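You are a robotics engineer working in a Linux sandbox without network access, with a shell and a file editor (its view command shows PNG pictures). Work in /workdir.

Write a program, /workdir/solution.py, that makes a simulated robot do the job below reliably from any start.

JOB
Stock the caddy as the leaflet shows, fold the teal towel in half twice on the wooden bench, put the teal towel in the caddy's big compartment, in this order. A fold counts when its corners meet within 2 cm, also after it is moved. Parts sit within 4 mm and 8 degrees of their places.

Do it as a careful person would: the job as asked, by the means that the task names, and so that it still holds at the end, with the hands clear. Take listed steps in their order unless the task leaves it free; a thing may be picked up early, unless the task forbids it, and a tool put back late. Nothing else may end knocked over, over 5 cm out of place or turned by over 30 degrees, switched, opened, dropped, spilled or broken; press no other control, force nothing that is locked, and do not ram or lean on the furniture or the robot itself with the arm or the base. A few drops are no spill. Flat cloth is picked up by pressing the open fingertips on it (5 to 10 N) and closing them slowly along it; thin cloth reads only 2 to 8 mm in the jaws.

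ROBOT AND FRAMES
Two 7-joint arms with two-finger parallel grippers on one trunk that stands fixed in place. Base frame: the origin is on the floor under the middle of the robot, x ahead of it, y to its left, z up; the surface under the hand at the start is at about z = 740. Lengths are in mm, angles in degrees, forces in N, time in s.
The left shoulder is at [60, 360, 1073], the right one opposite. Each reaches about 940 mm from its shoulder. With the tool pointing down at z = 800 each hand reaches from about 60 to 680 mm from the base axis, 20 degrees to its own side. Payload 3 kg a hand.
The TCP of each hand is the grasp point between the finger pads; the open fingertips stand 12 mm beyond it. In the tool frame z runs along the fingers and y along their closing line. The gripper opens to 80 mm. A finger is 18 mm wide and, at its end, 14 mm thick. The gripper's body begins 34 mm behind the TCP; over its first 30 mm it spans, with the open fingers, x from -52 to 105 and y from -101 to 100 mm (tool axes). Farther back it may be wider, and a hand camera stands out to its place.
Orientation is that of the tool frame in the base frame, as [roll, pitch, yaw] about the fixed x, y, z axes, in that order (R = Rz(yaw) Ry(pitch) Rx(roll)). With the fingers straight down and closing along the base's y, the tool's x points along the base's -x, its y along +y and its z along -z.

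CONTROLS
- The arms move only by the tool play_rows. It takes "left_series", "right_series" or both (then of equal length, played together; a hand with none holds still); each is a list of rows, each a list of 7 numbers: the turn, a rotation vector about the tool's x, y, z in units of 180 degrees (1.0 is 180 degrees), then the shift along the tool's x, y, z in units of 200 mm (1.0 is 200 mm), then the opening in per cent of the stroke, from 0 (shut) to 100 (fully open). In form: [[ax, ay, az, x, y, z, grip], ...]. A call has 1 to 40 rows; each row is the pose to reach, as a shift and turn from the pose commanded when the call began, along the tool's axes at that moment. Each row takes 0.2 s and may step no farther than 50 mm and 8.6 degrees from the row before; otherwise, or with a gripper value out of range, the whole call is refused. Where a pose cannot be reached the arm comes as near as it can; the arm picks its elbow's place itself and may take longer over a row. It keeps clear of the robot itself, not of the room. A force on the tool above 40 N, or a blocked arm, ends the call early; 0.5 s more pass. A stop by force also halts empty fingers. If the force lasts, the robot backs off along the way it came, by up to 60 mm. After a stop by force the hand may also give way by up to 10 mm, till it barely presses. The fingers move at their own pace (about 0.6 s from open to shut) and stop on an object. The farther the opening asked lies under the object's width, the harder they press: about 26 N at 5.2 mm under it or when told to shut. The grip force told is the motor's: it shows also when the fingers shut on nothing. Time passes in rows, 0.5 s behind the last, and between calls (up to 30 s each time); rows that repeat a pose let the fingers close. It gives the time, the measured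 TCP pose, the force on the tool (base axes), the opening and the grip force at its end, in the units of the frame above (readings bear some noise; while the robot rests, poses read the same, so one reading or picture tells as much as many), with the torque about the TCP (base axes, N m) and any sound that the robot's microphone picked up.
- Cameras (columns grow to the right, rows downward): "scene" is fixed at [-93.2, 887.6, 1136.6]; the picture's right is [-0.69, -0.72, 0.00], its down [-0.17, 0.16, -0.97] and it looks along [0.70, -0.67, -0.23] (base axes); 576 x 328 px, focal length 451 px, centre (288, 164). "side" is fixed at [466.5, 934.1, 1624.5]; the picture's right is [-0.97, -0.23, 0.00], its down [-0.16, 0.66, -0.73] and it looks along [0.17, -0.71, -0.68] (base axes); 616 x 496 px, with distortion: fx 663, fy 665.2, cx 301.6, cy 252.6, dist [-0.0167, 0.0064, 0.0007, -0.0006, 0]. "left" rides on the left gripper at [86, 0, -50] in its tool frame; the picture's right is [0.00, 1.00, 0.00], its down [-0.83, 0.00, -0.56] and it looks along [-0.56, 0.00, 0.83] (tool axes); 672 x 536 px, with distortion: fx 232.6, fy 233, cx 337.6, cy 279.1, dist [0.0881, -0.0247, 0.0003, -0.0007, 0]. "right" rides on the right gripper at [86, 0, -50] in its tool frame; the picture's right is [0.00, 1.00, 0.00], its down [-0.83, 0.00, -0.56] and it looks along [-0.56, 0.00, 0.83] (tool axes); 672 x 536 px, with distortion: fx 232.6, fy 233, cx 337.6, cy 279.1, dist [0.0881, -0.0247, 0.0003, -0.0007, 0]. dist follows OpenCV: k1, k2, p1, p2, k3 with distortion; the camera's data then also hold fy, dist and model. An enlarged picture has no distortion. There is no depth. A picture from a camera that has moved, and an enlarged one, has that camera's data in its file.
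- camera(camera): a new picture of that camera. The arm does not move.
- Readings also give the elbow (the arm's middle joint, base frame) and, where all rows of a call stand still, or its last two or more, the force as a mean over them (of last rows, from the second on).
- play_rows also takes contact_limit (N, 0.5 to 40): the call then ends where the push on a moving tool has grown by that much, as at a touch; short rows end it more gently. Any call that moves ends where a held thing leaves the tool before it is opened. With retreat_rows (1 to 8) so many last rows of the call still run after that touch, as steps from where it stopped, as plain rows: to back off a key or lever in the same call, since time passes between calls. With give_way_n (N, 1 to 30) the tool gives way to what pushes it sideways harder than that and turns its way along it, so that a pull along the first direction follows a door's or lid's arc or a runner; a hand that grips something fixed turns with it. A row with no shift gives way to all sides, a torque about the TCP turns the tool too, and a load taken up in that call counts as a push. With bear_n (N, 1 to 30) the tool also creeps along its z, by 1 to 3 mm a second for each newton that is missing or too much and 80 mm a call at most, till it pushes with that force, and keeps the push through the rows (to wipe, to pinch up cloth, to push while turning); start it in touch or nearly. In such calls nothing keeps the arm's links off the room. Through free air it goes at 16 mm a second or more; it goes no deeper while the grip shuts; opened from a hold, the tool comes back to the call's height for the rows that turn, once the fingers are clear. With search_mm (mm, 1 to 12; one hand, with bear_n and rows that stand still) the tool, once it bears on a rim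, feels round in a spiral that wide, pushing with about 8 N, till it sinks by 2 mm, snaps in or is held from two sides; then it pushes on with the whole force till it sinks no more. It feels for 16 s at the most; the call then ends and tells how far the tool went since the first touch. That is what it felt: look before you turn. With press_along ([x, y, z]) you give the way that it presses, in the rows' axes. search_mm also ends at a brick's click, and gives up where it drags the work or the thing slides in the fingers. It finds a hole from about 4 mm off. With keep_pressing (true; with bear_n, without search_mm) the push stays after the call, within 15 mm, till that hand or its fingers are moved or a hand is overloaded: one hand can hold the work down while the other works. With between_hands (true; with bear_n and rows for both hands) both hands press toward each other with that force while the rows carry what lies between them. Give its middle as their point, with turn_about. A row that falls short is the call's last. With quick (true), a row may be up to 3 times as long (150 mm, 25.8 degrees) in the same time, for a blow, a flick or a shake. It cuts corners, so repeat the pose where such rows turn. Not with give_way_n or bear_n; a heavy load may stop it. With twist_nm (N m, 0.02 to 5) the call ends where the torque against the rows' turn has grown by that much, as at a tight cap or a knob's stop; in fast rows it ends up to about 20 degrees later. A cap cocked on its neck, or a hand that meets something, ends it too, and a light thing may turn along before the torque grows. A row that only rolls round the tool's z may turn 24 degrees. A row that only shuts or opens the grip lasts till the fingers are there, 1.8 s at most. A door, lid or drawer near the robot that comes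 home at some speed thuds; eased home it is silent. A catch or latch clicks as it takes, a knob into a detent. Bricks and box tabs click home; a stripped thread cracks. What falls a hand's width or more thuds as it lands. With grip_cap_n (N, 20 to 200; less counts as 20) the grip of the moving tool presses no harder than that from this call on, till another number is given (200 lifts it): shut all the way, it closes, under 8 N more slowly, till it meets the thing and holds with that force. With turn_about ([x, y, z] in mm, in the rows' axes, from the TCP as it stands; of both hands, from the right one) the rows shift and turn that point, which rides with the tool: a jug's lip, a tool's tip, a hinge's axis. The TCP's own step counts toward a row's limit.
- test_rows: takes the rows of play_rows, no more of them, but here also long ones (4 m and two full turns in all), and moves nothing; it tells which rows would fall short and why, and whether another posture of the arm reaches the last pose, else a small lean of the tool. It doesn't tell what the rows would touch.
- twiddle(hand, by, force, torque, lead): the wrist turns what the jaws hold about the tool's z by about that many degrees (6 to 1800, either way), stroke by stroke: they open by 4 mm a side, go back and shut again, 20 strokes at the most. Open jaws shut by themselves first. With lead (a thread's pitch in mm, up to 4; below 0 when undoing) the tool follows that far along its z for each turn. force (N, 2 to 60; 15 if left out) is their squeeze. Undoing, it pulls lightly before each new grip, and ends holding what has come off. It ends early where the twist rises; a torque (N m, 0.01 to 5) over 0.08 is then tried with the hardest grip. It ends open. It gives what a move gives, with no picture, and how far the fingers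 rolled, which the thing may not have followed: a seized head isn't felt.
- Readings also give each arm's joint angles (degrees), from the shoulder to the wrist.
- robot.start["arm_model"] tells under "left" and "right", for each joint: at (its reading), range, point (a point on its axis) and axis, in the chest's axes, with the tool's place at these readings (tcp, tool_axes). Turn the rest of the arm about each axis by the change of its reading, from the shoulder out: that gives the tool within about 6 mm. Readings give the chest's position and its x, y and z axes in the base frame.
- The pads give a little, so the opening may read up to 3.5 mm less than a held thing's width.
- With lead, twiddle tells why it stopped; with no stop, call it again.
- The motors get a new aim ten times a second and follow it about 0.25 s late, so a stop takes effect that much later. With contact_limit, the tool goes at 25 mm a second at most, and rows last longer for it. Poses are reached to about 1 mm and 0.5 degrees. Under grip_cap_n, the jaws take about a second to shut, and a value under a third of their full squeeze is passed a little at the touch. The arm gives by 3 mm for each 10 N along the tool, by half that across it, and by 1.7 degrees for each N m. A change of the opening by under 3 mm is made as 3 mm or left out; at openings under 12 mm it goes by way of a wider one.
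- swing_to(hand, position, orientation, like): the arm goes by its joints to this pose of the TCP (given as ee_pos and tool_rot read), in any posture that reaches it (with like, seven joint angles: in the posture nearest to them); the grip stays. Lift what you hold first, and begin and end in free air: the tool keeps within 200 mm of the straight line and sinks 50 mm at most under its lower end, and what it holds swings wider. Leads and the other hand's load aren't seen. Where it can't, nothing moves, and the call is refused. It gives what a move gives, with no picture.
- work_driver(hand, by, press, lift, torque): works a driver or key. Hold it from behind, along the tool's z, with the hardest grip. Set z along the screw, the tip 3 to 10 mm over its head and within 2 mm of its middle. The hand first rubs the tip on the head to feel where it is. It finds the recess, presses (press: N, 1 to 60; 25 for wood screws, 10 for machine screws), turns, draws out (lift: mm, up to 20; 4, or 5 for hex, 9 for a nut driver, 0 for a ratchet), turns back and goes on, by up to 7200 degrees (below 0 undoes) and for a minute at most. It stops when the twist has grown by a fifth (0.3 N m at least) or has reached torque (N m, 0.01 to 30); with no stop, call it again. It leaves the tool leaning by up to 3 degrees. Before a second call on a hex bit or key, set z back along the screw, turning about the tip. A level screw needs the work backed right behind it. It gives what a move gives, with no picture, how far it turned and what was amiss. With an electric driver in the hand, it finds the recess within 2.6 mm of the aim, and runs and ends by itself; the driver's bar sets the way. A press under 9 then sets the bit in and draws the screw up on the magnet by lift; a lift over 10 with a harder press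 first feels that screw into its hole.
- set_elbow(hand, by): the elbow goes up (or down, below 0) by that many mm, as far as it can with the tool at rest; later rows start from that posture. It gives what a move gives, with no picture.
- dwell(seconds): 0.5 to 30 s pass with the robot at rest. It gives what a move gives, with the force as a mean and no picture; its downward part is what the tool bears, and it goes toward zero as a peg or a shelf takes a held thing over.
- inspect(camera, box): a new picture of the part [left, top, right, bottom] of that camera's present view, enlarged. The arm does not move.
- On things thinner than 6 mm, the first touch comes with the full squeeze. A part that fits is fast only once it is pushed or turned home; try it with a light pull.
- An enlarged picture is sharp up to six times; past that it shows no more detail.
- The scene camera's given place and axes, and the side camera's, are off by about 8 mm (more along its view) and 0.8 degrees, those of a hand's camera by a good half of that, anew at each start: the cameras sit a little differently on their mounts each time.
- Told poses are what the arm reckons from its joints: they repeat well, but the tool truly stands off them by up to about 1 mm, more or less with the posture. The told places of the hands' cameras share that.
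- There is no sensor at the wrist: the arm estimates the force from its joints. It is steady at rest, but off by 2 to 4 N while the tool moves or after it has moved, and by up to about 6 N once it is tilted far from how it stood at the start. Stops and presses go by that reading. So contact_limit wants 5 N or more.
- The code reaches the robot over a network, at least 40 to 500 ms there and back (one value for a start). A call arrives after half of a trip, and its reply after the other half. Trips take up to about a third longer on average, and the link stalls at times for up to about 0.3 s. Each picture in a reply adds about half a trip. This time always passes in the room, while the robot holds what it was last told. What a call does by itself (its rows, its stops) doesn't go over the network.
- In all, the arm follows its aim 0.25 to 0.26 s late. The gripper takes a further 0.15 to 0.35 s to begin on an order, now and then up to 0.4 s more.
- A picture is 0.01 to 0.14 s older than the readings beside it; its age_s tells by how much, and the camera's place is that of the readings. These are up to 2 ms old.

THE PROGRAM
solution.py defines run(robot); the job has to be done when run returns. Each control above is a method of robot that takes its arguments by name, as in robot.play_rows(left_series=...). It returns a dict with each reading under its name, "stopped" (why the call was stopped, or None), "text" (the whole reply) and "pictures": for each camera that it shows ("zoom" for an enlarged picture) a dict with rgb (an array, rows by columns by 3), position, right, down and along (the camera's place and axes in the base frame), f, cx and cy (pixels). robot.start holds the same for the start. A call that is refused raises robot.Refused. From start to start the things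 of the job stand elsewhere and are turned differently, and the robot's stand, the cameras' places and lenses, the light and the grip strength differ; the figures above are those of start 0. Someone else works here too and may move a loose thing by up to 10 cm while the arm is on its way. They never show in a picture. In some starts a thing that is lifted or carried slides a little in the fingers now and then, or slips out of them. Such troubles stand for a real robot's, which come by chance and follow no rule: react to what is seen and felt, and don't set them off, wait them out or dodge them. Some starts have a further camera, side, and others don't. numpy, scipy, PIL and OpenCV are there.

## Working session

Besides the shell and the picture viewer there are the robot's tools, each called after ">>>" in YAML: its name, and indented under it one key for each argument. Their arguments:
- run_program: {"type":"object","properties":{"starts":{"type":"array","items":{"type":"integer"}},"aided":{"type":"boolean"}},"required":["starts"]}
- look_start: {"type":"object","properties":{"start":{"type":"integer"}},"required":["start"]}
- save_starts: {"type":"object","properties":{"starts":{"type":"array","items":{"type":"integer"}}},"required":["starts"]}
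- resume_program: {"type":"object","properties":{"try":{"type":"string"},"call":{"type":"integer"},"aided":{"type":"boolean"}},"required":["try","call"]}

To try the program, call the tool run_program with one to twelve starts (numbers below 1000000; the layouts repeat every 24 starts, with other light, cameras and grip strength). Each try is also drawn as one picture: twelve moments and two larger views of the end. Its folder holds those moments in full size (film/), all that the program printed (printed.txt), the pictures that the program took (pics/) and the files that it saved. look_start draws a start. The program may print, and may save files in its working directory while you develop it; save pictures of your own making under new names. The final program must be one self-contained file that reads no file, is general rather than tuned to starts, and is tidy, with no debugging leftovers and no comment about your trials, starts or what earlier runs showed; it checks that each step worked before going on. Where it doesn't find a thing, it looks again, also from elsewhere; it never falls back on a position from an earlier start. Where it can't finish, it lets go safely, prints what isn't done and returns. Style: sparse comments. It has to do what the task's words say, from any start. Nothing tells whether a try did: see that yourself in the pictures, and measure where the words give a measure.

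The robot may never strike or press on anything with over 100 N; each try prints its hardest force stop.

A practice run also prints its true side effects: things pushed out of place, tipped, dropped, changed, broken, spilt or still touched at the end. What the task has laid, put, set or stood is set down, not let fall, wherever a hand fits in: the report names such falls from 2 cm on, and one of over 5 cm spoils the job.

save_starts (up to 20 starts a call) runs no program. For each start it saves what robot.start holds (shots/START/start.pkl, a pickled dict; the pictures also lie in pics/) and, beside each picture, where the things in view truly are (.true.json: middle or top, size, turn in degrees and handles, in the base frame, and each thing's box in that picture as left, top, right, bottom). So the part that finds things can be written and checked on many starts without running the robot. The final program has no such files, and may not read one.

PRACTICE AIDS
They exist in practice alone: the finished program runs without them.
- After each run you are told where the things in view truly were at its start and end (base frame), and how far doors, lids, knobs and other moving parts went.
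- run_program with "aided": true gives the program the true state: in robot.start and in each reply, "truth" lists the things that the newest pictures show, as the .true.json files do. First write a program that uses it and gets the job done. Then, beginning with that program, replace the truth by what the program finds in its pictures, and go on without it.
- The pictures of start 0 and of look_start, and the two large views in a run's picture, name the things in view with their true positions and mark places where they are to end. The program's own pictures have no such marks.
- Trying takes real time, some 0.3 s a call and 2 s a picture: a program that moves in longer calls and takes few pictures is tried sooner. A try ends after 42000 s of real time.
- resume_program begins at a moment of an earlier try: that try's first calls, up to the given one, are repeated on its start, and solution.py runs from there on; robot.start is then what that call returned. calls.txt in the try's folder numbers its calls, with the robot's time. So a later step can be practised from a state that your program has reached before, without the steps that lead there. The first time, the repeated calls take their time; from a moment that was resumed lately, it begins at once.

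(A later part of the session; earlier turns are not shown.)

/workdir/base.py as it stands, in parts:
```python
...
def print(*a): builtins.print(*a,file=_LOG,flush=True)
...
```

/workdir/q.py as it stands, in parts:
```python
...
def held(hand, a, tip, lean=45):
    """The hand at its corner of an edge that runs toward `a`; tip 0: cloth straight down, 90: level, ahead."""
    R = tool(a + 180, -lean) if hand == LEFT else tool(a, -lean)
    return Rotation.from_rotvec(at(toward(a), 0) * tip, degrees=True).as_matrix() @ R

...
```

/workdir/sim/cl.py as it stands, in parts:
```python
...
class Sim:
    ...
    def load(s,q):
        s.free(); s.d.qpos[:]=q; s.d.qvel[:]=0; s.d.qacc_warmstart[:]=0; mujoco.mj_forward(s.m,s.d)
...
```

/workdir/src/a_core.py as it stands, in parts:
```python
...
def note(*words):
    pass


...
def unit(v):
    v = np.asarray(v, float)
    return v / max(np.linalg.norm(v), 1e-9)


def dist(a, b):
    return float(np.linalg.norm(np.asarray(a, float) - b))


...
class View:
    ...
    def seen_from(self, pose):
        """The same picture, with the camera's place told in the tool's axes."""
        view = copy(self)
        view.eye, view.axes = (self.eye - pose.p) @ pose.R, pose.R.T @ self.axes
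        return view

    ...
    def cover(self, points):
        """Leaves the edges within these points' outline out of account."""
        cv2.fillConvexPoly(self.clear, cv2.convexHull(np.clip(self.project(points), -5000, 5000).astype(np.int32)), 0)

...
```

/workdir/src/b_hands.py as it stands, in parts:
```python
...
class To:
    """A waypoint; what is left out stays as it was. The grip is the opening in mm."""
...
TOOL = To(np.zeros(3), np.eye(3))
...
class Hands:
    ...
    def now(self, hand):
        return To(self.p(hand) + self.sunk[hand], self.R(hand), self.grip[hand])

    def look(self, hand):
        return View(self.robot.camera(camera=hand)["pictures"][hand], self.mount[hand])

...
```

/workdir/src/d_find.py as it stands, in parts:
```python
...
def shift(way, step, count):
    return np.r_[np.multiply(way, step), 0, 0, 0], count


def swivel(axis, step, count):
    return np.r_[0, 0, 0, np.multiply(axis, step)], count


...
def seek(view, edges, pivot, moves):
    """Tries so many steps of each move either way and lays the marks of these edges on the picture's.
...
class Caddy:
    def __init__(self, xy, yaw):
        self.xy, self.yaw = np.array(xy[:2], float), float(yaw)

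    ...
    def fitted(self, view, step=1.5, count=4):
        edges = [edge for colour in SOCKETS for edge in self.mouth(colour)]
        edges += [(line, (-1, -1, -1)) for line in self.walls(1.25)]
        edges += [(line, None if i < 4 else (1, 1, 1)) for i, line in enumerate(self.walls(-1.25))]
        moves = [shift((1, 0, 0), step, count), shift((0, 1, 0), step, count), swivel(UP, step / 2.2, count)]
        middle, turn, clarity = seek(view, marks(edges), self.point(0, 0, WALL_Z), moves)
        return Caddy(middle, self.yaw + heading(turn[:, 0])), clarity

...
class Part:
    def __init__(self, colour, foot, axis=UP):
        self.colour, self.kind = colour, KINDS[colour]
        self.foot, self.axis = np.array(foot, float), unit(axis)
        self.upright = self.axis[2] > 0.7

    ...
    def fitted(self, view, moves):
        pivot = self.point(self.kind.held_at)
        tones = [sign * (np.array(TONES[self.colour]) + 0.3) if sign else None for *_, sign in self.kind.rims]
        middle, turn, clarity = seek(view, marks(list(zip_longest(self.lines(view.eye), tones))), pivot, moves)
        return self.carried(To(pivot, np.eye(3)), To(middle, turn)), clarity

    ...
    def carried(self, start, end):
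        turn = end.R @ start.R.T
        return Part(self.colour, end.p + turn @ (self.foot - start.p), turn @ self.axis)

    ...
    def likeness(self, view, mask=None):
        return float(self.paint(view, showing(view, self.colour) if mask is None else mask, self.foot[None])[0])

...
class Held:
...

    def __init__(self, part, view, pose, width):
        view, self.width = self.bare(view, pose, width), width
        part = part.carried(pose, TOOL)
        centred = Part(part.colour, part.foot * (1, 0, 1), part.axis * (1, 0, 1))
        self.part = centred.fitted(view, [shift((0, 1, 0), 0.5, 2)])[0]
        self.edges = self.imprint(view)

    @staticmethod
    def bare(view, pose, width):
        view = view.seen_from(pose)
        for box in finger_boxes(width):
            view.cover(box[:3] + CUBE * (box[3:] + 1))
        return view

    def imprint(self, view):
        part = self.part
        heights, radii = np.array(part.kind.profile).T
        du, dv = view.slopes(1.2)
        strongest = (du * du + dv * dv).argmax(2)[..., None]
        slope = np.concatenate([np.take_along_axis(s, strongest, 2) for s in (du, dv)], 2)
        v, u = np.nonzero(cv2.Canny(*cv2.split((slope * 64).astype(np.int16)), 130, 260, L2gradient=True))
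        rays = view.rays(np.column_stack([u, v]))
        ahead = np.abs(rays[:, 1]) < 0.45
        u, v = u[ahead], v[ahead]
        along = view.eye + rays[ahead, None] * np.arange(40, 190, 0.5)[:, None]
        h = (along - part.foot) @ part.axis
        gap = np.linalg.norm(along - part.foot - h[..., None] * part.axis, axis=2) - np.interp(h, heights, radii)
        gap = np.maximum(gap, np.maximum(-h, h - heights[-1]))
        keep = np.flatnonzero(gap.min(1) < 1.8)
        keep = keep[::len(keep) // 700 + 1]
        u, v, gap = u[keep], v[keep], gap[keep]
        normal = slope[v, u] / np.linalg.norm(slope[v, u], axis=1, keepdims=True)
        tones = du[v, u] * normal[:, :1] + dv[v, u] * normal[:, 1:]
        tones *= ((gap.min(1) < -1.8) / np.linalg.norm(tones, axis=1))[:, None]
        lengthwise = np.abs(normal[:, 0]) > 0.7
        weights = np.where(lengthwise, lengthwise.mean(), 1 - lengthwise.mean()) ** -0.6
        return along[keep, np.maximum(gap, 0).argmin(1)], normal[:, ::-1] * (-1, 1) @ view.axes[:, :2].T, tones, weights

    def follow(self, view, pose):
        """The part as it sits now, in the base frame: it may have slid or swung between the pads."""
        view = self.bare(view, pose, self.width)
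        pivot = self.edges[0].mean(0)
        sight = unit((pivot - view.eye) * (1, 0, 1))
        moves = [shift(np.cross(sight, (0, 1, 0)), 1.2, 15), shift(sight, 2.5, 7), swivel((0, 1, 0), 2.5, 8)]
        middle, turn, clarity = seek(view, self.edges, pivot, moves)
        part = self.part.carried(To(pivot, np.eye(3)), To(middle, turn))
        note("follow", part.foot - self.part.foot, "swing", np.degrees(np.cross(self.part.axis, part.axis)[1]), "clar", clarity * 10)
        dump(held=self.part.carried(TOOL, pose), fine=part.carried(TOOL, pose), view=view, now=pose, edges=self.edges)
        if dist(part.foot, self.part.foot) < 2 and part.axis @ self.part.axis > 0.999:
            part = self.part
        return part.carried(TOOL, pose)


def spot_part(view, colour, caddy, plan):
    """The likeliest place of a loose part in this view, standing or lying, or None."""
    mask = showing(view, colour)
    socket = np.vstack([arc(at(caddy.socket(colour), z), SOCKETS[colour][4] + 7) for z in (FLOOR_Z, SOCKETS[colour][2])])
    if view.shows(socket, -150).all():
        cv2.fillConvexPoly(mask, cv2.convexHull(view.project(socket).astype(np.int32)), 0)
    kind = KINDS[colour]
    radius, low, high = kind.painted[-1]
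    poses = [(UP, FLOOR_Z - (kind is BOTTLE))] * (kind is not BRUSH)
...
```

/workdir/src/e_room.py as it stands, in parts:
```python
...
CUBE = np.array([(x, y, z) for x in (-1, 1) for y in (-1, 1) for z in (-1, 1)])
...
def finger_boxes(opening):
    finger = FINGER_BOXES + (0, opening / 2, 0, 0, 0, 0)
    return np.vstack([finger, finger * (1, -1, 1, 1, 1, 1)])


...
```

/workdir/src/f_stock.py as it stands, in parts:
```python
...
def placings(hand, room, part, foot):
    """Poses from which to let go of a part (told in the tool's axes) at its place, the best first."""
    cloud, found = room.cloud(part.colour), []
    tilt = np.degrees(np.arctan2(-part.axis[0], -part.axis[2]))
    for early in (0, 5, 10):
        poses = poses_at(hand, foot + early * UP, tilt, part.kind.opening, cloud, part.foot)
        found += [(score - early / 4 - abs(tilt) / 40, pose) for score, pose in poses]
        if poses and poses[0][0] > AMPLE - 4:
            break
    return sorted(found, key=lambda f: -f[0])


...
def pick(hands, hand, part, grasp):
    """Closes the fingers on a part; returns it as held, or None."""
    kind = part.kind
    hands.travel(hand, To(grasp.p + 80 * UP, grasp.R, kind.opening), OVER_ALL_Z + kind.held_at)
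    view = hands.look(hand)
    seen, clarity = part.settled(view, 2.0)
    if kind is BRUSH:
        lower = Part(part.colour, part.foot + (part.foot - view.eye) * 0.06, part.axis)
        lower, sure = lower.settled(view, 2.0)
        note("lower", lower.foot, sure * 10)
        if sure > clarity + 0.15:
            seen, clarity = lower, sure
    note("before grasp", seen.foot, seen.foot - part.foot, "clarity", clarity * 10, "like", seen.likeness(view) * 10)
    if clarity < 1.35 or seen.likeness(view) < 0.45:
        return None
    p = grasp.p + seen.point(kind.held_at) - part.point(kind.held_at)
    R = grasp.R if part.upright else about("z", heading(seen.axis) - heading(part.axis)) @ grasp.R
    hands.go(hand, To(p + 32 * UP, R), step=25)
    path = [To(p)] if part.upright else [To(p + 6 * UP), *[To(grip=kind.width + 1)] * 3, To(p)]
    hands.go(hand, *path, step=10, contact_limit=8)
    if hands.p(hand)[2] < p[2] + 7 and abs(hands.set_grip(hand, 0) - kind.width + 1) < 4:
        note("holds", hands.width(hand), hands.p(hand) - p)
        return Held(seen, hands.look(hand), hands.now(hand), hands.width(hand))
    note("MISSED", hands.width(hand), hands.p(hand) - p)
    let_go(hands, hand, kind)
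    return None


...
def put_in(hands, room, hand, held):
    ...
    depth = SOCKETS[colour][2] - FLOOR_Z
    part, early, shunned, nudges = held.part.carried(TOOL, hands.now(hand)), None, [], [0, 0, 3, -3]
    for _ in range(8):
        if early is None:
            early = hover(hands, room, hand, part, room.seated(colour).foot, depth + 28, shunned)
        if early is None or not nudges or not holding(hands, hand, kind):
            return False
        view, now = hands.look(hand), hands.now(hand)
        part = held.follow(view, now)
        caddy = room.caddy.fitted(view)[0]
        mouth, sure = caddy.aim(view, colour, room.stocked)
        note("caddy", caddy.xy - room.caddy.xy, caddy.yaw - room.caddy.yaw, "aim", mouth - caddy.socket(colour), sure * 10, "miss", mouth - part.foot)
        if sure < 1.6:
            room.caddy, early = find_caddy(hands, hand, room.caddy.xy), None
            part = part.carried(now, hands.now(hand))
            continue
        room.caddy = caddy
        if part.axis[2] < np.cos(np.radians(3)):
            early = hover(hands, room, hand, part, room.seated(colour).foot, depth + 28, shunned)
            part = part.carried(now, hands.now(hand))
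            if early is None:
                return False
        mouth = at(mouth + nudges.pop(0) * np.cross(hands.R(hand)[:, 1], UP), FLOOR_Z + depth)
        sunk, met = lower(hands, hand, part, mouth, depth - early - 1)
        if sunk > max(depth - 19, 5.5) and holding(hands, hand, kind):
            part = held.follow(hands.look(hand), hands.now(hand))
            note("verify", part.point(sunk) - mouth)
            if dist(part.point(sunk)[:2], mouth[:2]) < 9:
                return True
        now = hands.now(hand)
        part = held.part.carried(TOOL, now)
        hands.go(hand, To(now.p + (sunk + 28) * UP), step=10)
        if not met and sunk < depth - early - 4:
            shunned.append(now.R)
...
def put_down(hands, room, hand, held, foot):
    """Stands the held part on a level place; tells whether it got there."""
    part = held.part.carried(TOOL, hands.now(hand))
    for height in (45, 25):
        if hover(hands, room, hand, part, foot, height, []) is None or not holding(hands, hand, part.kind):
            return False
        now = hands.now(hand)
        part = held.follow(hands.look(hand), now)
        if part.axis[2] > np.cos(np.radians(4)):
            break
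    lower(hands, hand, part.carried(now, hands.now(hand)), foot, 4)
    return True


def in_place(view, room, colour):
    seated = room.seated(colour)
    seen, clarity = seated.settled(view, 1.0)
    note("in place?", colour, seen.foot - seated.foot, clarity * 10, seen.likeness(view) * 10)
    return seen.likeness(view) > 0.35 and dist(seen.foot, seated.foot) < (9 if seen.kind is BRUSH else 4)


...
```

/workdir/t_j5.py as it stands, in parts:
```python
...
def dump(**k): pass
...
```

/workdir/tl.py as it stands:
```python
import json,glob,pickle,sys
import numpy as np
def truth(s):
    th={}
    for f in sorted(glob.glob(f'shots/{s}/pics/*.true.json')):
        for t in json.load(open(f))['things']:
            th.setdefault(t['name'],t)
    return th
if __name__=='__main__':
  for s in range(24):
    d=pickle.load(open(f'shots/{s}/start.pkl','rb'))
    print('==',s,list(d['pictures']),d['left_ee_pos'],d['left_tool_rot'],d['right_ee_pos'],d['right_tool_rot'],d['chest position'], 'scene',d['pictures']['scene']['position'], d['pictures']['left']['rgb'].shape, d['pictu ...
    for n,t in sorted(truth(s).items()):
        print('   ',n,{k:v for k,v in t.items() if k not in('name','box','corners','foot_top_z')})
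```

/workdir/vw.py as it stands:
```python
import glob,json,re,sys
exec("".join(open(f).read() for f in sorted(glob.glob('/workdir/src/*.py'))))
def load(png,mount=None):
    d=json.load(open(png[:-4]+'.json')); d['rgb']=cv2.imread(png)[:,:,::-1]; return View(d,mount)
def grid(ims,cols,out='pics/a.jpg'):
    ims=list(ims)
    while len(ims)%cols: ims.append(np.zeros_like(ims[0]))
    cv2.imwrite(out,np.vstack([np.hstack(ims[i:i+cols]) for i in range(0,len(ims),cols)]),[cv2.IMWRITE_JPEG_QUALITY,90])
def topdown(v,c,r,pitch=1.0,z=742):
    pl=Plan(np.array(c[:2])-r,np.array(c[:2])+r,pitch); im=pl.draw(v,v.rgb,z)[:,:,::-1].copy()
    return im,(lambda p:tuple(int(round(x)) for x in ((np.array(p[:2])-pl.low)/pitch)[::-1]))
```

```bash
cd /workdir && cat src/c_outline.py; cat t_j5.py
```

```text
# ---------------------------------------------------------------- the towel's outline

def resample(line, step=2.0):
    closed = np.vstack([line, line[:1]])
    closed = ndimage.gaussian_filter1d(closed[:-1].astype(float), 1.5, axis=0, mode="wrap")
    closed = np.vstack([closed, closed[:1]])
    s = np.r_[0, np.cumsum(np.linalg.norm(np.diff(closed, axis=0), axis=1))]
    t = np.arange(0, s[-1], step)
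    return np.column_stack([np.interp(t, s, closed[:, 0]), np.interp(t, s, closed[:, 1])])


def fit_line(points):
    middle = points.mean(0)
    way = np.linalg.svd(points - middle, full_matrices=False)[2][0]
    way = way if way @ (points[-1] - points[0]) > 0 else -way
    return middle, way, float(np.abs((points - middle) @ leftward(way)).max())


def crossing(p, u, q, v):
    return p + u * ((q - p) @ leftward(v)) / (u @ leftward(v))


class Outline:
    """The towel's outline on the bench, counterclockwise, a point every 2 mm."""

    def __init__(self, line):
        self.points = resample(line)
        self.area = float(cv2.contourArea(self.points.astype(np.float32)))
        m = cv2.moments(self.points.astype(np.float32))
        self.middle = np.array([m["m10"], m["m01"]]) / max(m["m00"], 1e-6)

    def run(self, index, start, end):
        """The points from `start` to `end` mm along the outline, counted from a point."""
        steps = np.arange(start // 2, end // 2, 1 if end > start else -1).astype(int)
        return self.points[(index + steps) % len(self.points)]

    def depth(self, p):
        return cv2.pointPolygonTest(self.points.astype(np.float32), (float(p[0]), float(p[1])), True)

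    def straight(self, index, side):
        """How far an edge runs on from a corner without a kink."""
        length = 40
        while length < 320:
            if fit_line(self.run(index, side * 6, side * (length + 10)))[2] > 3 + 0.035 * length:
                break
            if fit_line(self.run(index, side * (length - 30), side * (length + 10)))[2] > 3.5:
                break
            length += 6
        return length

    def corners(self):
        """Sharp corners between straight edges, the likeliest true corner first."""
        p = self.points
        ahead, behind = np.roll(p, -9, 0) - p, p - np.roll(p, 9, 0)
        bend = np.degrees(np.arctan2(behind[:, 0] * ahead[:, 1] - behind[:, 1] * ahead[:, 0], (ahead * behind).sum(1)))
        found = []
        for i in np.flatnonzero((bend > 50) & (bend == ndimage.maximum_filter1d(bend, 17, mode="wrap"))):
            (pa, ua, ra), (pb, ub, rb) = fit_line(self.run(i, 6, 36)), fit_line(self.run(i, -6, -36))
            angle = np.degrees(np.arccos(np.clip(ua @ ub, -1, 1)))
            if not 35 < angle < 135:
                continue
            tip = crossing(pa, ua, pb, ub)
            edges = {side: self.straight(i, side) for side in (1, -1)}
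            doubt = abs(angle - 85) / 15 + dist(tip, p[i]) / 3 + (ra + rb) / 2
            score = (min(max(edges.values()), 120) + min(min(edges.values()), 120)) / 50 - doubt
            found.append(dict(index=i, tip=tip, inward=unit(ua + ub), angle=angle, edges=edges, score=score))
        return sorted(found, key=lambda c: -c["score"])

    def edge_at(self, index, along):
        """The edge's point `along` mm from a point, and the way into the cloth there."""
        middle, way, _ = fit_line(self.run(index, along - 34, along + 34))
        return middle, leftward(way)


def towel_outline(view, plan):
    mask = plan.draw(view, tealness(view.rgb), BENCH_Z + 2) > 0.4
    line = plan.outline(cv2.morphologyEx(mask.astype(np.uint8), cv2.MORPH_OPEN, np.ones((3, 3), np.uint8)))
    if line is None or cv2.contourArea(line.astype(np.float32)) < 4000:
        return None
    return Outline(line)
exec(open('off.py').read())
def mkview(d):
    v=View.__new__(View); v.__dict__.update(d); return v
def dump(**k): pass
CEN={"brush": 77, "bottle": 61, "jar": 24}
def cases(run,kinds=('red','green','yellow')):
    log=open(f'runs/{run}/log.txt').read().split('\n'); fs=sorted(glob.glob(f'runs/{run}/pics/*_left.png')); rgb=[cv2.imread(f)[:,:,::-1] for f in fs]
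    ref=None
    for i,l in enumerate(log):
        w=l.split()
        if len(w)<3: continue
        if w[2]=='holds': fresh=True; width=float(w[3])
        if w[2]=='follow':
            o,t=pickle.load(open(f'runs/{run}/jaws%03d.pkl'%int(w[0]),'rb'))
            if o['held']['colour'] not in kinds: continue
            v=mkview(o['view']); ks=[k for k,r in enumerate(rgb) if np.array_equal(r,v.rgb)]
            if not ks: continue
            if fresh: ref=rgb[ks[0]-1]; fresh=False
            yield dict(n=w[0],ref=ref,v=v,t=t,now=To(o['now']['p'],o['now']['R']),held=Part(o['held']['colour'],o['held']['foot'],o['held']['axis']),width=width,after='verify' in log[i+2],run=run)
def prep(c):
    v=c['v']; r=copy(v); r.rgb=np.ascontiguousarray(c['ref']); h=Held.__new__(Held); h.width=c['width']; p=c['held'].carried(c['now'],TOOL)
    h.part=p.fitted(r,[shift((0,1,0),0.5,3)])[0]; h.edges=h.imprint(r); return h,r,v
if __name__=='__main__':
  out=[]
  for s in (1,3,6,19,12,17,9,15):
    o=''
    for c in cases(f'045_start{s}'):
        if c['after']: continue
        h,r,v=prep(c); f=h.follow(v,TOOL).carried(TOOL,c['now']); sw=np.degrees(np.cross(c['held'].axis,f.axis)@c['now'].R[:,1]); t0=np.degrees(np.cross(UP,c['held'].axis)@c['now'].R[:,1])
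        o+=' %s:%.1f/%d'%(c['n'],t0+sw,c['t']['tilt'])
    print(s,o)
```

```bash
cd /workdir && cat off.py && cat > t_cit.py <<'E'
import pickle,numpy as np
from scipy.spatial.transform import Rotation as Ro
for s in (0,1,2,3,7,13):
    d=pickle.load(open(f'shots/{s}/start.pkl','rb'))
    for h in ('left','right'):
        p=d['pictures'][h]; R=Ro.from_euler('xyz',d[h+'_tool_rot'],degrees=True).as_matrix()
        print(s,h,np.round((np.array(p['position'])-d[h+'_ee_pos'])@R,1),np.round(np.array(p['along'])@R,4),np.round(np.array(p['right'])@R,4),p['f'],p['rgb'].shape,p['right'])
E
python3 t_cit.py; cat lq5.py q10.py
```

```text
exec(open('/workdir/vw.py').read())
from tl import truth
import pickle,os
np.set_printoptions(precision=2,suppress=True,linewidth=170)
def cal(run,hand='left'):
    f=f'runs/{run}/cal_{hand}.pkl'
    if not os.path.exists(f):
        s=int(run.split('start')[1])%24; T=truth(s); c=Caddy(T['grey caddy']['centre'],T['grey caddy']['yaw'])
        fs=sorted(glob.glob(f'runs/{run}/pics/*_{hand}.png'))[2:6]
        m,c,miss=find_mount([load(x) for x in fs],c); pickle.dump((m,c.xy,c.yaw),open(f,'wb'))
    m,xy,yaw=pickle.load(open(f,'rb')); return m,Caddy(xy,yaw)
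def tcp(v):
    A=np.array([[0,1,0],[-0.83,0,-0.56],[-0.56,0,0.83]],float).T; A=Rotation.from_matrix(A).as_matrix()
    R=v.told_axes@A.T; return To(v.told_at-R@CAMERA_AT,R)
def edge_off(v,p,n,span=2.5):
    t=np.arange(-span,span+.01,.05); prof=v.sample(cv2.GaussianBlur(v.rgb.astype(np.float32),(0,0),.6),(p+t[:,None]*n)[None])[0]
    g=ndimage.gaussian_filter1d(np.linalg.norm(np.gradient(prof,axis=0),axis=1),5); return t[g.argmax()]
def zoom(v,c,r,lines=(),size=500):
    Z=size/(2*r); M=np.array([[Z,0,-(c[0]-r)*Z],[0,Z,-(c[1]-r)*Z]]); im=cv2.warpAffine(v.rgb[:,:,::-1].copy(),M,(size,size),flags=cv2.INTER_CUBIC)
    for l in lines:
        for q in (v.project(l)-c+r)*Z:
            if np.abs(q).max()<5000: cv2.circle(im,tuple(np.round(q*8).astype(int)),9,(255,0,255),-1,cv2.LINE_AA,3)
    return im
0 left [ 85.5   0.3 -50.6] [-0.5626  0.0009  0.8267] [ 5.e-04  1.e+00 -6.e-04] 232.6 (536, 672, 3) [1.2e-03 1.0e+00 6.0e-04]
0 right [ 85.9   1.  -51.2] [-5.629e-01  5.000e-04  8.265e-01] [-4.e-04  1.e+00 -9.e-04] 232.6 (536, 672, 3) [4.e-04 1.e+00 9.e-04]
1 left [ 86.9   0.2 -50.6] [-0.5624 -0.0009  0.8269] [3.0e-04 1.0e+00 1.3e-03] 232.6 (536, 672, 3) [-3.e-04  1.e+00  4.e-04]
1 right [ 87.2  -0.1 -50.8] [-0.5624 -0.0012  0.8269] [-7.e-04  1.e+00  1.e-03] 232.6 (536, 672, 3) [ 7.e-04  1.e+00 -1.e-03]
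2 left [ 86.6   0.3 -50.7] [-0.5614  0.0009  0.8276] [-0.001   1.     -0.0019] 232.6 (536, 672, 3) [-7.0e-04  1.0e+00  3.6e-03]
2 right [ 86.9  -0.2 -50.9] [-0.5613  0.0009  0.8276] [-0.001   1.     -0.0018] 232.6 (536, 672, 3) [0.0027 1.     0.0018]
3 left [ 87.1  -0.1 -51. ] [-5.624e-01  2.000e-04  8.268e-01] [1.5e-03 1.0e+00 7.0e-04] 232.6 (536, 672, 3) [0.0055 1.     0.001 ]
3 right [ 86.8  -0.8 -51.3] [-0.5618  0.001   0.8273] [1.9e-03 1.0e+00 1.0e-04] 232.6 (536, 672, 3) [-2.e-04  1.e+00 -1.e-04]
7 left [ 86.7   0.8 -50.7] [-5.631e-01  4.000e-04  8.264e-01] [8.e-04 1.e+00 1.e-04] 232.6 (536, 672, 3) [-8.e-04  1.e+00 -1.e-04]
7 right [ 86.9  -0.  -51.1] [-5.631e-01  1.000e-04  8.265e-01] [6.e-04 1.e+00 4.e-04] 232.6 (536, 672, 3) [-6.e-04  1.e+00 -4.e-04]
13 left [ 87.    0.  -50.8] [-0.5631  0.0017  0.8264] [ 0.0014  1.     -0.0011] 232.6 (536, 672, 3) [-0.0014  1.      0.0011]
13 right [ 86.4  -0.9 -51. ] [-0.5631  0.002   0.8263] [ 0.0015  1.     -0.0013] 232.6 (536, 672, 3) [2.0e-04 1.0e+00 1.3e-03]

def press(h, xy, yaw, opening, push=7):
    R = leaning(RIGHT, at(xy, 755), tool(yaw))
    h.rise(RIGHT, 830)
    h.go(RIGHT, To(at(xy, 850), R, opening))
    h.go(RIGHT, To(at(xy, BENCH_Z + 19)), step=22)
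    h.go(RIGHT, To(), To(), To(), bear_n=push, press_along=[float(v) for v in -R[2]])

def shove(h, *ways, push=7, step=18):
    now = h.now(RIGHT)
    h.go(RIGHT, *[To(at(xy, now.p[2]), tool(yaw)) for xy, yaw in ways], step=step, turn=6, bear_n=push, press_along=[float(v) for v in -now.R[2]])
    note("shoved", h.p(RIGHT))

def survey(h, c0):
    o = towel_outline(top_view(h, c0 + [170, 150], 1010), Plan(c0 - 60, c0 + [480, 420]))
    note("area", round(o.area / 295 ** 2, 2), [(c["tip"].round().tolist(), round(c["score"], 1)) for c in o.corners() if c["score"] > 0])
    return o
def run(robot):
    robot = Spy(robot); h = Hands(robot)
    b = robot.truth["wooden bench"]["top"]; c0 = np.array([b[0] - 405, b[1] - 615]); x0, y0 = c0
    o = survey(h, c0); c = o.corners()[0]
    X = min(x0 + 200, 750)
    press(h, c["tip"] + 58 * c["inward"], heading(-c["inward"]) % 360, 66)
    shove(h, ([X, y0 + 170], 90), ([X, y0 + 24], 90), ([X, y0 + 24], 90))
    robot.camera(camera=RIGHT)
    shove(h, ([X, y0 + 300], 90))
    A = np.array([X, y0 + 358])
    o = survey(h, c0)
    for side in (1, -1):
        if side == 1:
            P = np.array([X - 38, y0 + 165]); press(h, P, 0 + 90 - 90, 76) if 0 else press(h, P, 0, 76)
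            shove(h, ([X - 20, y0 + 190], -90), ([X - 20, y0 + 24], -90), ([X - 20, y0 + 24], -90))
            robot.camera(camera="scene")
            shove(h, ([X - 20, y0 + 250], -90))
        else:
            press(h, np.array([X - 20, y0 + 150]), -90, 76)
            shove(h, ([X - 20, y0 + 160], 0), ([X - 10, y0 + 160], 90), ([X - 10, y0 + 30], 90), ([X - 10, y0 + 30], 90))
            robot.camera(camera=RIGHT)
            shove(h, ([X - 10, y0 + 260], 90))
        o = survey(h, c0)
```

```bash
cd /workdir && cat lq7.py q12.py q7.py; wc -l lq*.py
```

```text
def slide_to(h, P, Q, turn, opening=76):
    yaw = wrap(2 * (-turn / 2)) / 2
    press(h, P, -turn / 2, opening)
    shove(h, (Q, turn / 2), (Q, turn / 2))

def edge_tool(hand, tip):
    return about("y", -tip) @ (tool(-90, 10) if hand == LEFT else tool(90))

def tips(pl, pr, z, tip, grip=None, back=0):
    return {k: To(at(p, z) - (12 + back) * edge_tool(k, tip)[:, 2], edge_tool(k, tip), grip) for k, p in ((LEFT, pl), (RIGHT, pr))}

def together(h, *ways, **kw):
    return h.move({k: [w[k] for w in ways] for k in SHOULDER}, **kw)
def run(robot):
    robot = Spy(robot); h = Hands(robot)
    c0 = np.array([525., -615.]); x0, y0 = c0
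    h.look(RIGHT); c = true_corners(h); mid = c.mean(0)
    turn = -(wrap(4 * heading(c[1] - c[0] + c[2] - c[3])) / 4)
    slide_to(h, mid, np.array([x0 - 27 + 146, y0 + 185]), turn)
    survey(h, c0); c = true_corners(h); c = c[np.argsort(c[:, 0])[:2]]; R, L = c[np.argsort(c[:, 1])]
    pl, pr = np.array([x0 - 1, L[1] - 22]), np.array([x0 - 1, R[1] + 22]); inset = np.array([x0 - 1 - L[0], x0 - 1 - R[0]]); note(L, R)
    w = tips(pl, pr, 742, 40, 70, 130)
    swing(h, LEFT, w[LEFT].p + [0, 0, 40], w[LEFT].R, [65, 62, -20, 85, -50, 10, 18])
    together(h, w, tips(pl, pr, 742, 40, 70, 35))
    together(h, tips(pl, pr, 742, 40, 70), step=12)
    note(h.read["left_joint angles"], h.read["right_joint angles"])
    together(h, *[tips(pl, pr, 742, 40, 0)] * 3); note("held", h.width(LEFT), h.width(RIGHT))
    h.look(LEFT); h.look(RIGHT)
    yl = pl[1]; span = 291.5 - 44
    w = lambda x, z, tip: tips([x0 + x, yl], [x0 + x, yl - span], z, tip)
    together(h, w(-5, 790, 35), w(-10, 900, 25), w(-20, 1030, 15), w(-70, 1020, 15), w(-70, 885, 15), w(30, 880, 20), w(140, 875, 35), step=30)
    note(h.read["left_joint angles"], h.read["right_joint angles"]); h.look(LEFT)
    together(h, w(120, 835, 30), w(90, 810, 25), step=20)
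    h.look(LEFT); h.look(RIGHT)
    cs = np.array(robot.truth["teal towel"]["own_corners"]); c = cs[np.argsort(cs[:, 2])[:2], :2]; R, L = c[np.argsort(c[:, 1])]
    u = unit(R - L); v = leftward(u); m = (L + R) / 2
    pl = m - u * span / 2 + v * (inset[0] + 3); pr = m + u * span / 2 + v * (inset[1] + 3)
    together(h, tips(pl + v * 18, pr + v * 18, 778, 28), tips(pl, pr, 752, 30), step=15)
    h.look(LEFT)
    together(h, *[tips(pl, pr, 752, 30, 60)] * 3, tips(pl, pr, 762, 30, 60, 50), step=20)
    h.go(LEFT, To([x0 - 60, y0 + 520, 1030]))
    survey(h, c0); gaps(true_corners(h))
def run(robot):
    robot = Spy(robot); h = Hands(robot)
    c0 = np.array([525., -415.]); x0, y0 = c0
    r, l = strip(h, c0)
    mid = (r.mean(0) + l.mean(0)) / 2; half = dist(r.mean(0), mid)
    over = 27
    slide(h, RIGHT, mid, np.array([x0 + 110, y0 - over + half]), tool(0), turn=90 - heading(l.mean(0) - mid), opening=76, level=744)
    r, l = strip(h, c0, (130, 100))
    R = rolled(45); x = r[0, 0] * 0.56 + r[1, 0] * 0.44
    g = np.array([x, y0 - 1, 743]) - 12 * R[:, 2]
    h.go(RIGHT, To(g - R[:, 2] * 60 + [0, 0, 20], R, 70), To(g - R[:, 2] * 30))
    h.go(RIGHT, To(g), step=12)
    h.look(RIGHT)
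    note("holds", h.set_grip(RIGHT, 0), h.read["right_ft_force"])
    h.look(RIGHT)
    inset = y0 - 1 - r[:, 1].mean()
    T = l[0] * 0.56 + l[1] * 0.44 - [0, inset]; S = np.array([x, y0 - 1])
    def tip(xy, z, a):
        R = rolled(a); return To(at(xy, z) - 12 * R[:, 2], R)
    h.go(RIGHT, tip(S + (T - S) * 0.03, 775, 40), tip(S + (T - S) * 0.2, 830, 25), tip(S + (T - S) * 0.5, 855, 0), tip(S + (T - S) * 0.72, 835, -15), step=20)
    h.look(RIGHT); robot.camera(camera="side")
    h.go(RIGHT, tip(S + (T - S) * 0.92, 790, -18), tip(T, 756, -18), step=15)
    h.look(RIGHT); robot.camera(camera="side")
    h.set_grip(RIGHT, 60)
    h.look(RIGHT)
    h.go(RIGHT, To(h.p(RIGHT) + [0, 10, 50]), step=15)
    top_view(h, c0 + [110, 200], 900); gaps(np.array(robot.truth["teal towel"]["own_corners"]))
   91 lq1.py
   41 lq2.py
   51 lq3.py
   19 lq4.py
   17 lq5.py
   20 lq6.py
   14 lq7.py
  253 total
```

```bash
cd /workdir && python3 - <<'E'
import re
p='src/d_find.py'; s=open(p).read()
a=s.index('    def __init__(self, part, view, pose, width):'); b=s.index('    def imprint(self, view):')
s=s[:a]+'''    def __init__(self, part, view, pose, width):
        self.camera, self.width = view.seen_from(pose), width
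        view, part = self.bare(view, pose), part.carried(pose, TOOL)
        centred = Part(part.colour, part.foot * (1, 0, 1), part.axis * (1, 0, 1))
        self.part = centred.fitted(view, [shift((0, 1, 0), 0.5, 2)])[0]
        self.edges = self.imprint(view)

    def bare(self, view, pose):
        view = view.seen_from(pose)
        for box in finger_boxes(self.width):
            view.cover(box[:3] + CUBE * (box[3:] + 1))
        return view

'''+s[b:]
a=s.index('    def follow(self, view, pose):'); b=s.index('def spot_part')
s=s[:a]+'''    def follow(self, view, sunk=-99.0):
        """The part as it sits now, in the base frame: it may have slid or swung between the pads."""
        R = view.axes @ self.camera.axes.T
        pose = To(view.eye - R @ self.camera.eye, R)
        view = self.bare(view, pose)
        edges = [column[(self.edges[0] - self.part.foot) @ self.part.axis > sunk + 5] for column in self.edges]
        pivot = edges[0].mean(0)
        sight = unit((pivot - view.eye) * (1, 0, 1))
        moves = [shift(np.cross(sight, (0, 1, 0)), 1.2, 15), shift(sight, 2.5, 7), swivel((0, 1, 0), 2.5, 8), shift((0, 1, 0), 0.5, 0)]
        middle, turn, clarity = seek(view, edges, pivot, moves)
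        part = self.part.carried(To(pivot, np.eye(3)), To(middle, turn))
        note("follow", part.foot - self.part.foot, "swing", np.degrees(np.cross(self.part.axis, part.axis)[1]), "clar", clarity * 10)
        dump(held=self.part.carried(TOOL, pose), fine=part.carried(TOOL, pose), view=view, now=pose, edges=self.edges)
        if dist(part.foot, self.part.foot) < 2 and part.axis @ self.part.axis > 0.999:
            part = self.part
        elif sunk < 0:
            points, ahead, tones, weights = self.edges
            self.part, self.edges = part, ((points - pivot) @ turn.T + middle, ahead @ turn.T, tones, weights)
        return part.carried(TOOL, pose)


'''+s[b:]
open(p,'w').write(s)
p='src/f_stock.py'; s=open(p).read()
s=s.replace("part = held.follow(view, now)","part = held.follow(view)")
s=s.replace("part = held.follow(hands.look(hand), hands.now(hand))","part = held.follow(hands.look(hand), sunk)")
s=s.replace("part = held.follow(hands.look(hand), now)","part = held.follow(hands.look(hand))")
s=s.replace("if clarity < 1.35 or seen.likeness(view) < 0.45:","if clarity < 1.35 or seen.likeness(view) < (0.25 if clarity > 1.7 else 0.4):")
s=s.replace("return seen.likeness(view) > 0.35 and","return seen.likeness(view) > 0.25 and")
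s=s.replace("found += [(score - early / 4 - abs(tilt) / 40, pose) for score, pose in poses]","found += [(score - early / 4 - part.upright_cost, pose) for score, pose in poses]") if 0 else s
open(p,'w').write(s)
E
grep -n "before grasp\|in place" runs/045_start*/log.txt | awk '{print $1, $3,$4,$5, $(NF-3), $(NF-2), $(NF-1), $NF}' | sed 's/runs.045_//; s/.log.txt:[0-9]*:/ /' | awk '{printf "%s | ", $0} END {print ""}' | cut -c1-3800; grep -h "transfer" runs/045_start19/log.txt; grep -h "transfer" runs/045_start*/log.txt | grep -v "red\|yellow\|green" | cut -c10-120
```

```text
start1  81.7 before grasp clarity 27.1 like 10.0 | start1  110.5 in place? red [-0.2,0.2,0] 21.7 7.7 | start1  114.5 before grasp clarity 30.4 like 10.0 | start1  142.7 in place? yellow [0.7,0.2,0] 20.4 6.2 | start1  147.3 before grasp clarity 27.2 like 10.0 | start1  183.9 in place? green [1.2,-1,0] 23.4 5.6 | start1 101 before grasp [908,303,743] clarity 20.0 like 6.0 | start1 116 before grasp [905,304,743] clarity 19.6 like 5.3 | start1 135 in place? blue blue [-0.2,-0.1,0] 16.4 4.0 | start1 139 before grasp [876,518,743] clarity 19.2 like 4.8 | start1 154 in place? orange orange [1.2,-0.2,0] 15.9 4.0 | start1 158 before grasp [833,300,744] clarity 19.8 like 7.6 | start1 173 in place? purple purple [0.2,-0.5,0] 18.7 8.4 | start1 177 before grasp [834,372,744] clarity 20.2 like 7.7 | start1 192 before grasp [714,155,744] clarity 25.3 like 9.8 | start1 207 in place? pink pink [-0.6,0.1,0] 18.5 8.5 | start12  73.7 before grasp clarity 29.6 like 10.0 | start12  101.8 in place? red [-0.5,-0.5,0] 18.5 8.3 | start12  106.0 before grasp clarity 32.8 like 10.0 | start12  132.6 in place? yellow [0.1,0.2,0] 17.1 5.4 | start12  137.2 before grasp clarity 25.3 like 10.0 | start12  165.3 in place? green [-0.4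,-0.4,0] 15.7 6.0 | start12  170.6 before grasp clarity 18.5 like 8.2 | start12 111 in place? blue blue [0.2,-0.9,0] 15.8 5.0 | start12 117 before grasp [878,508,743] clarity 23.7 like 10.0 | start12 132 in place? orange orange [0.3,-0.7,0] 16.5 4.0 | start12 136 before grasp [783,349,744] clarity 21.5 like 7.1 | start12 151 in place? purple purple [-0.3,-0.1,0] 19.8 9.9 | start12 155 before grasp [784,420,744] clarity 19.5 like 10.0 | start12 170 in place? pink pink [-0.5,-0.3,0] 18.8 9.0 | start15  64.3 before grasp clarity 26.6 like 10.0 | start15  116.6 in place? red [-3.8,0.9,0] 12.8 0.3 | start17  92.8 before grasp clarity 28.9 like 10.0 | start17  145.6 in place? green [0.1,-1.1,0] 27.8 5.6 | start17  150.6 before grasp clarity 29.5 like 10.0 | start17 116 before grasp [575,229,758] clarity 31.2 like 10.0 | start17 131 in place? red red [0.3,-0.1,0] 23.9 7.7 | start17 135 before grasp [576,187,758] clarity 32.0 like 10.0 | start17 152 in place? yellow yellow [-0.1,-0.8,0] 22.0 5.7 | start17 156 before grasp [863,349,743] clarity 21.3 like 4.0 | start17 165 before grasp [863,348,743] clarity 21.8 like 4.0 | start17 174 before grasp [864,348,743] clarity 21.9 like 4.0 | start17 185 before grasp [864,348,743] clarity 21.4 like 4.0 | start17 194 before grasp [863,349,743] clarity 21.2 like 4.0 | start17 203 before grasp [864,349,743] clarity 21.0 like 4.0 | start19  88.6 before grasp clarity 26.4 like 10.0 | start19  163.6 before grasp clarity 26.7 like 10.0 | start19 101 in place? red red [0.2,-0.8,0] 22.1 7.5 | start19 105 before grasp [575,294,758] clarity 29.7 like 10.0 | start19 143 before grasp [575,292,758] clarity 30.1 like 10.0 | start19 158 in place? yellow yellow [0.1,-0.1,0] 19.5 5.8 | start19 162 before grasp [575,372,758] clarity 24.5 like 10.0 | start19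 177 in place? green green [-0.2,0,0] 17.4 6.2 | start19 181 before grasp [861,312,743] clarity 21.7 like 7.6 | start19 202 before grasp [859,309,743] clarity 21.1 like 7.9 | start19 223 before grasp [858,308,743] clarity 21.5 like 8.2 | start19 244 before grasp [857,306,743] clarity 21.8 like 9.5 | start19 265 before grasp [856,303,743] clarity 20.4 like 7.9 | start19 286 before grasp [856,301,743] clarity 21.4 like 7.6 | start3  63.4 before grasp clarity 27.5 like 10.0 | start3  116.9 before grasp clarity 24.4 like 10.0 | start3  154.0 in place? red [0.2,-0.2,0] 14.8 6.7 | start3  158.6 before grasp clarity 28.5 like 10.0 | start3  188.4 in place? yellow [0,-0.1,0] 15.2 5.3 | start3  193.0 before grasp clarity 24.2 like 10.0 | start3 120 in place? green green [-0.2,0.2,
 36  83.2 transfer left red 10.5 refused 0 grasp [0.4,-28] place [-86.7,62] 10.0
 78 157.4 transfer left red 10.6 refused 0 grasp [0.4,-28] place [-95.5,62] 10.0
103 201.8 transfer left yellow 7.0 refused 0 grasp [0.5,-28] place [-71,62] 5.0
141 270.2 transfer left yellow 7.1 refused 0 grasp [0.7,-28] place [-70.9,62] 5.0
160 306.9 transfer left green 3.3 refused 0 grasp [1.3,-28] place [-82.6,62] 0.0
179 342.4 transfer left blue 11.3 refused 0 grasp [-120,-52] place [96.4,-52] 0.0
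200 375.6 transfer left blue 10.9 refused 0 grasp [-130,-52] place [96.4,-52] 0.0
221 411.7 transfer left blue 10.8 refused 0 grasp [-112,-52] place [96.5,-52] 0.0
242 447.0 transfer left blue 10.6 refused 0 grasp [-112,-52] place [96.4,-52] 0.0
263 481.7 transfer left blue 10.9 refused 0 grasp [-112,-52] place [96.4,-52] 0.0
284 516.4 transfer left blue 10.8 refused 0 grasp [-112,-52] place [96.5,-52] 0.0
 transfer left blue 7.7 refused 0 grasp [32,52] place [-36.2,52] 0.0
 transfer left blue 7.7 refused 0 grasp [32.1,52] place [-36.3,52] 0.0
 transfer left orange 13.7 refused 0 grasp [-169,-30] place [-185,-30] 0.0
 transfer left purple 12.1 refused 0 grasp [-122,-52] place [-140,-52] 0.0
 transfer left pink 14.7 refused 0 grasp [72.7,0] place [-140,0] 0.0
 transfer left pink 14.7 refused 0 grasp [-35.5,0] place [-122,0] 0.0
 transfer left blue 9.5 refused 0 grasp [-0.8,15] place [-25.5,15] 5.0
 transfer left orange 14.3 refused 1 grasp [10.1,15] place [-34.4,15] 0.0
 transfer left purple 11.8 refused 0 grasp [-73,-30] place [-199,-30] 0.0
 transfer left pink 14.7 refused 0 grasp [-157,0] place [-163,0] 0.0
 transfer left orange 12.2 refused 0 grasp [-64.1,52] place [-20.3,52] 0.0
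 transfer left orange 12.5 refused 0 grasp [-64.1,52] place [-20.3,52] 0.0
 transfer left orange 12.2 refused 0 grasp [-64.1,52] place [-20.3,52] 0.0
 transfer left orange 12.4 refused 1 grasp [-64.1,52] place [-20.3,52] 0.0
 transfer left orange 12.3 refused 0 grasp [-64.1,52] place [-20.3,52] 0.0
 transfer left orange 12.4 refused 0 grasp [-64.1,52] place [-20.3,52] 0.0
 transfer left blue 11.3 refused 0 grasp [-120,-52] place [96.4,-52] 0.0
 transfer left blue 10.9 refused 0 grasp [-130,-52] place [96.4,-52] 0.0
 transfer left blue 10.8 refused 0 grasp [-112,-52] place [96.5,-52] 0.0
 transfer left blue 10.6 refused 0 grasp [-112,-52] place [96.4,-52] 0.0
 transfer left blue 10.9 refused 0 grasp [-112,-52] place [96.4,-52] 0.0
 transfer left blue 10.8 refused 0 grasp [-112,-52] place [96.5,-52] 0.0
 transfer left blue 14.3 refused 0 grasp [-185,-15] place [-109,-15] 0.0
 transfer left orange 14.3 refused 0 grasp [4.1,15] place [-23.6,15] 0.0
 transfer left pink 14.7 refused 0 grasp [-125,0] place [-86.9,0] 0.0
 transfer left purple 11.4 refused 0 grasp [-113,30] place [-99.9,30] 0.0
 transfer left orange 13.9 refused 0 grasp [13.9,30] place [39.4,30] 0.0
 transfer left blue 14.3 refused 0 grasp [-0.6,15] place [-116,15] 0.0
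 transfer left purple 11.3 refused 0 grasp [-54.8,0] place [45.7,0] 10.0
 transfer left pink 14.7 refused 0 grasp [-139,0] place [-84.1,0] 0.0
 transfer left blue 13.5 refused 0 grasp [-0.7,42] place [-39.6,42] 0.0
 transfer left orange 13.6 refused 0 grasp [10.8,42] place [0.2,42] 0.0
 transfer left purple 11.4 refused 0 grasp [-109,-42] place [-136,-42] 0.0
 transfer left pink 14.7 refused 0 grasp [-140,0] place [-119,0] 0.0
```

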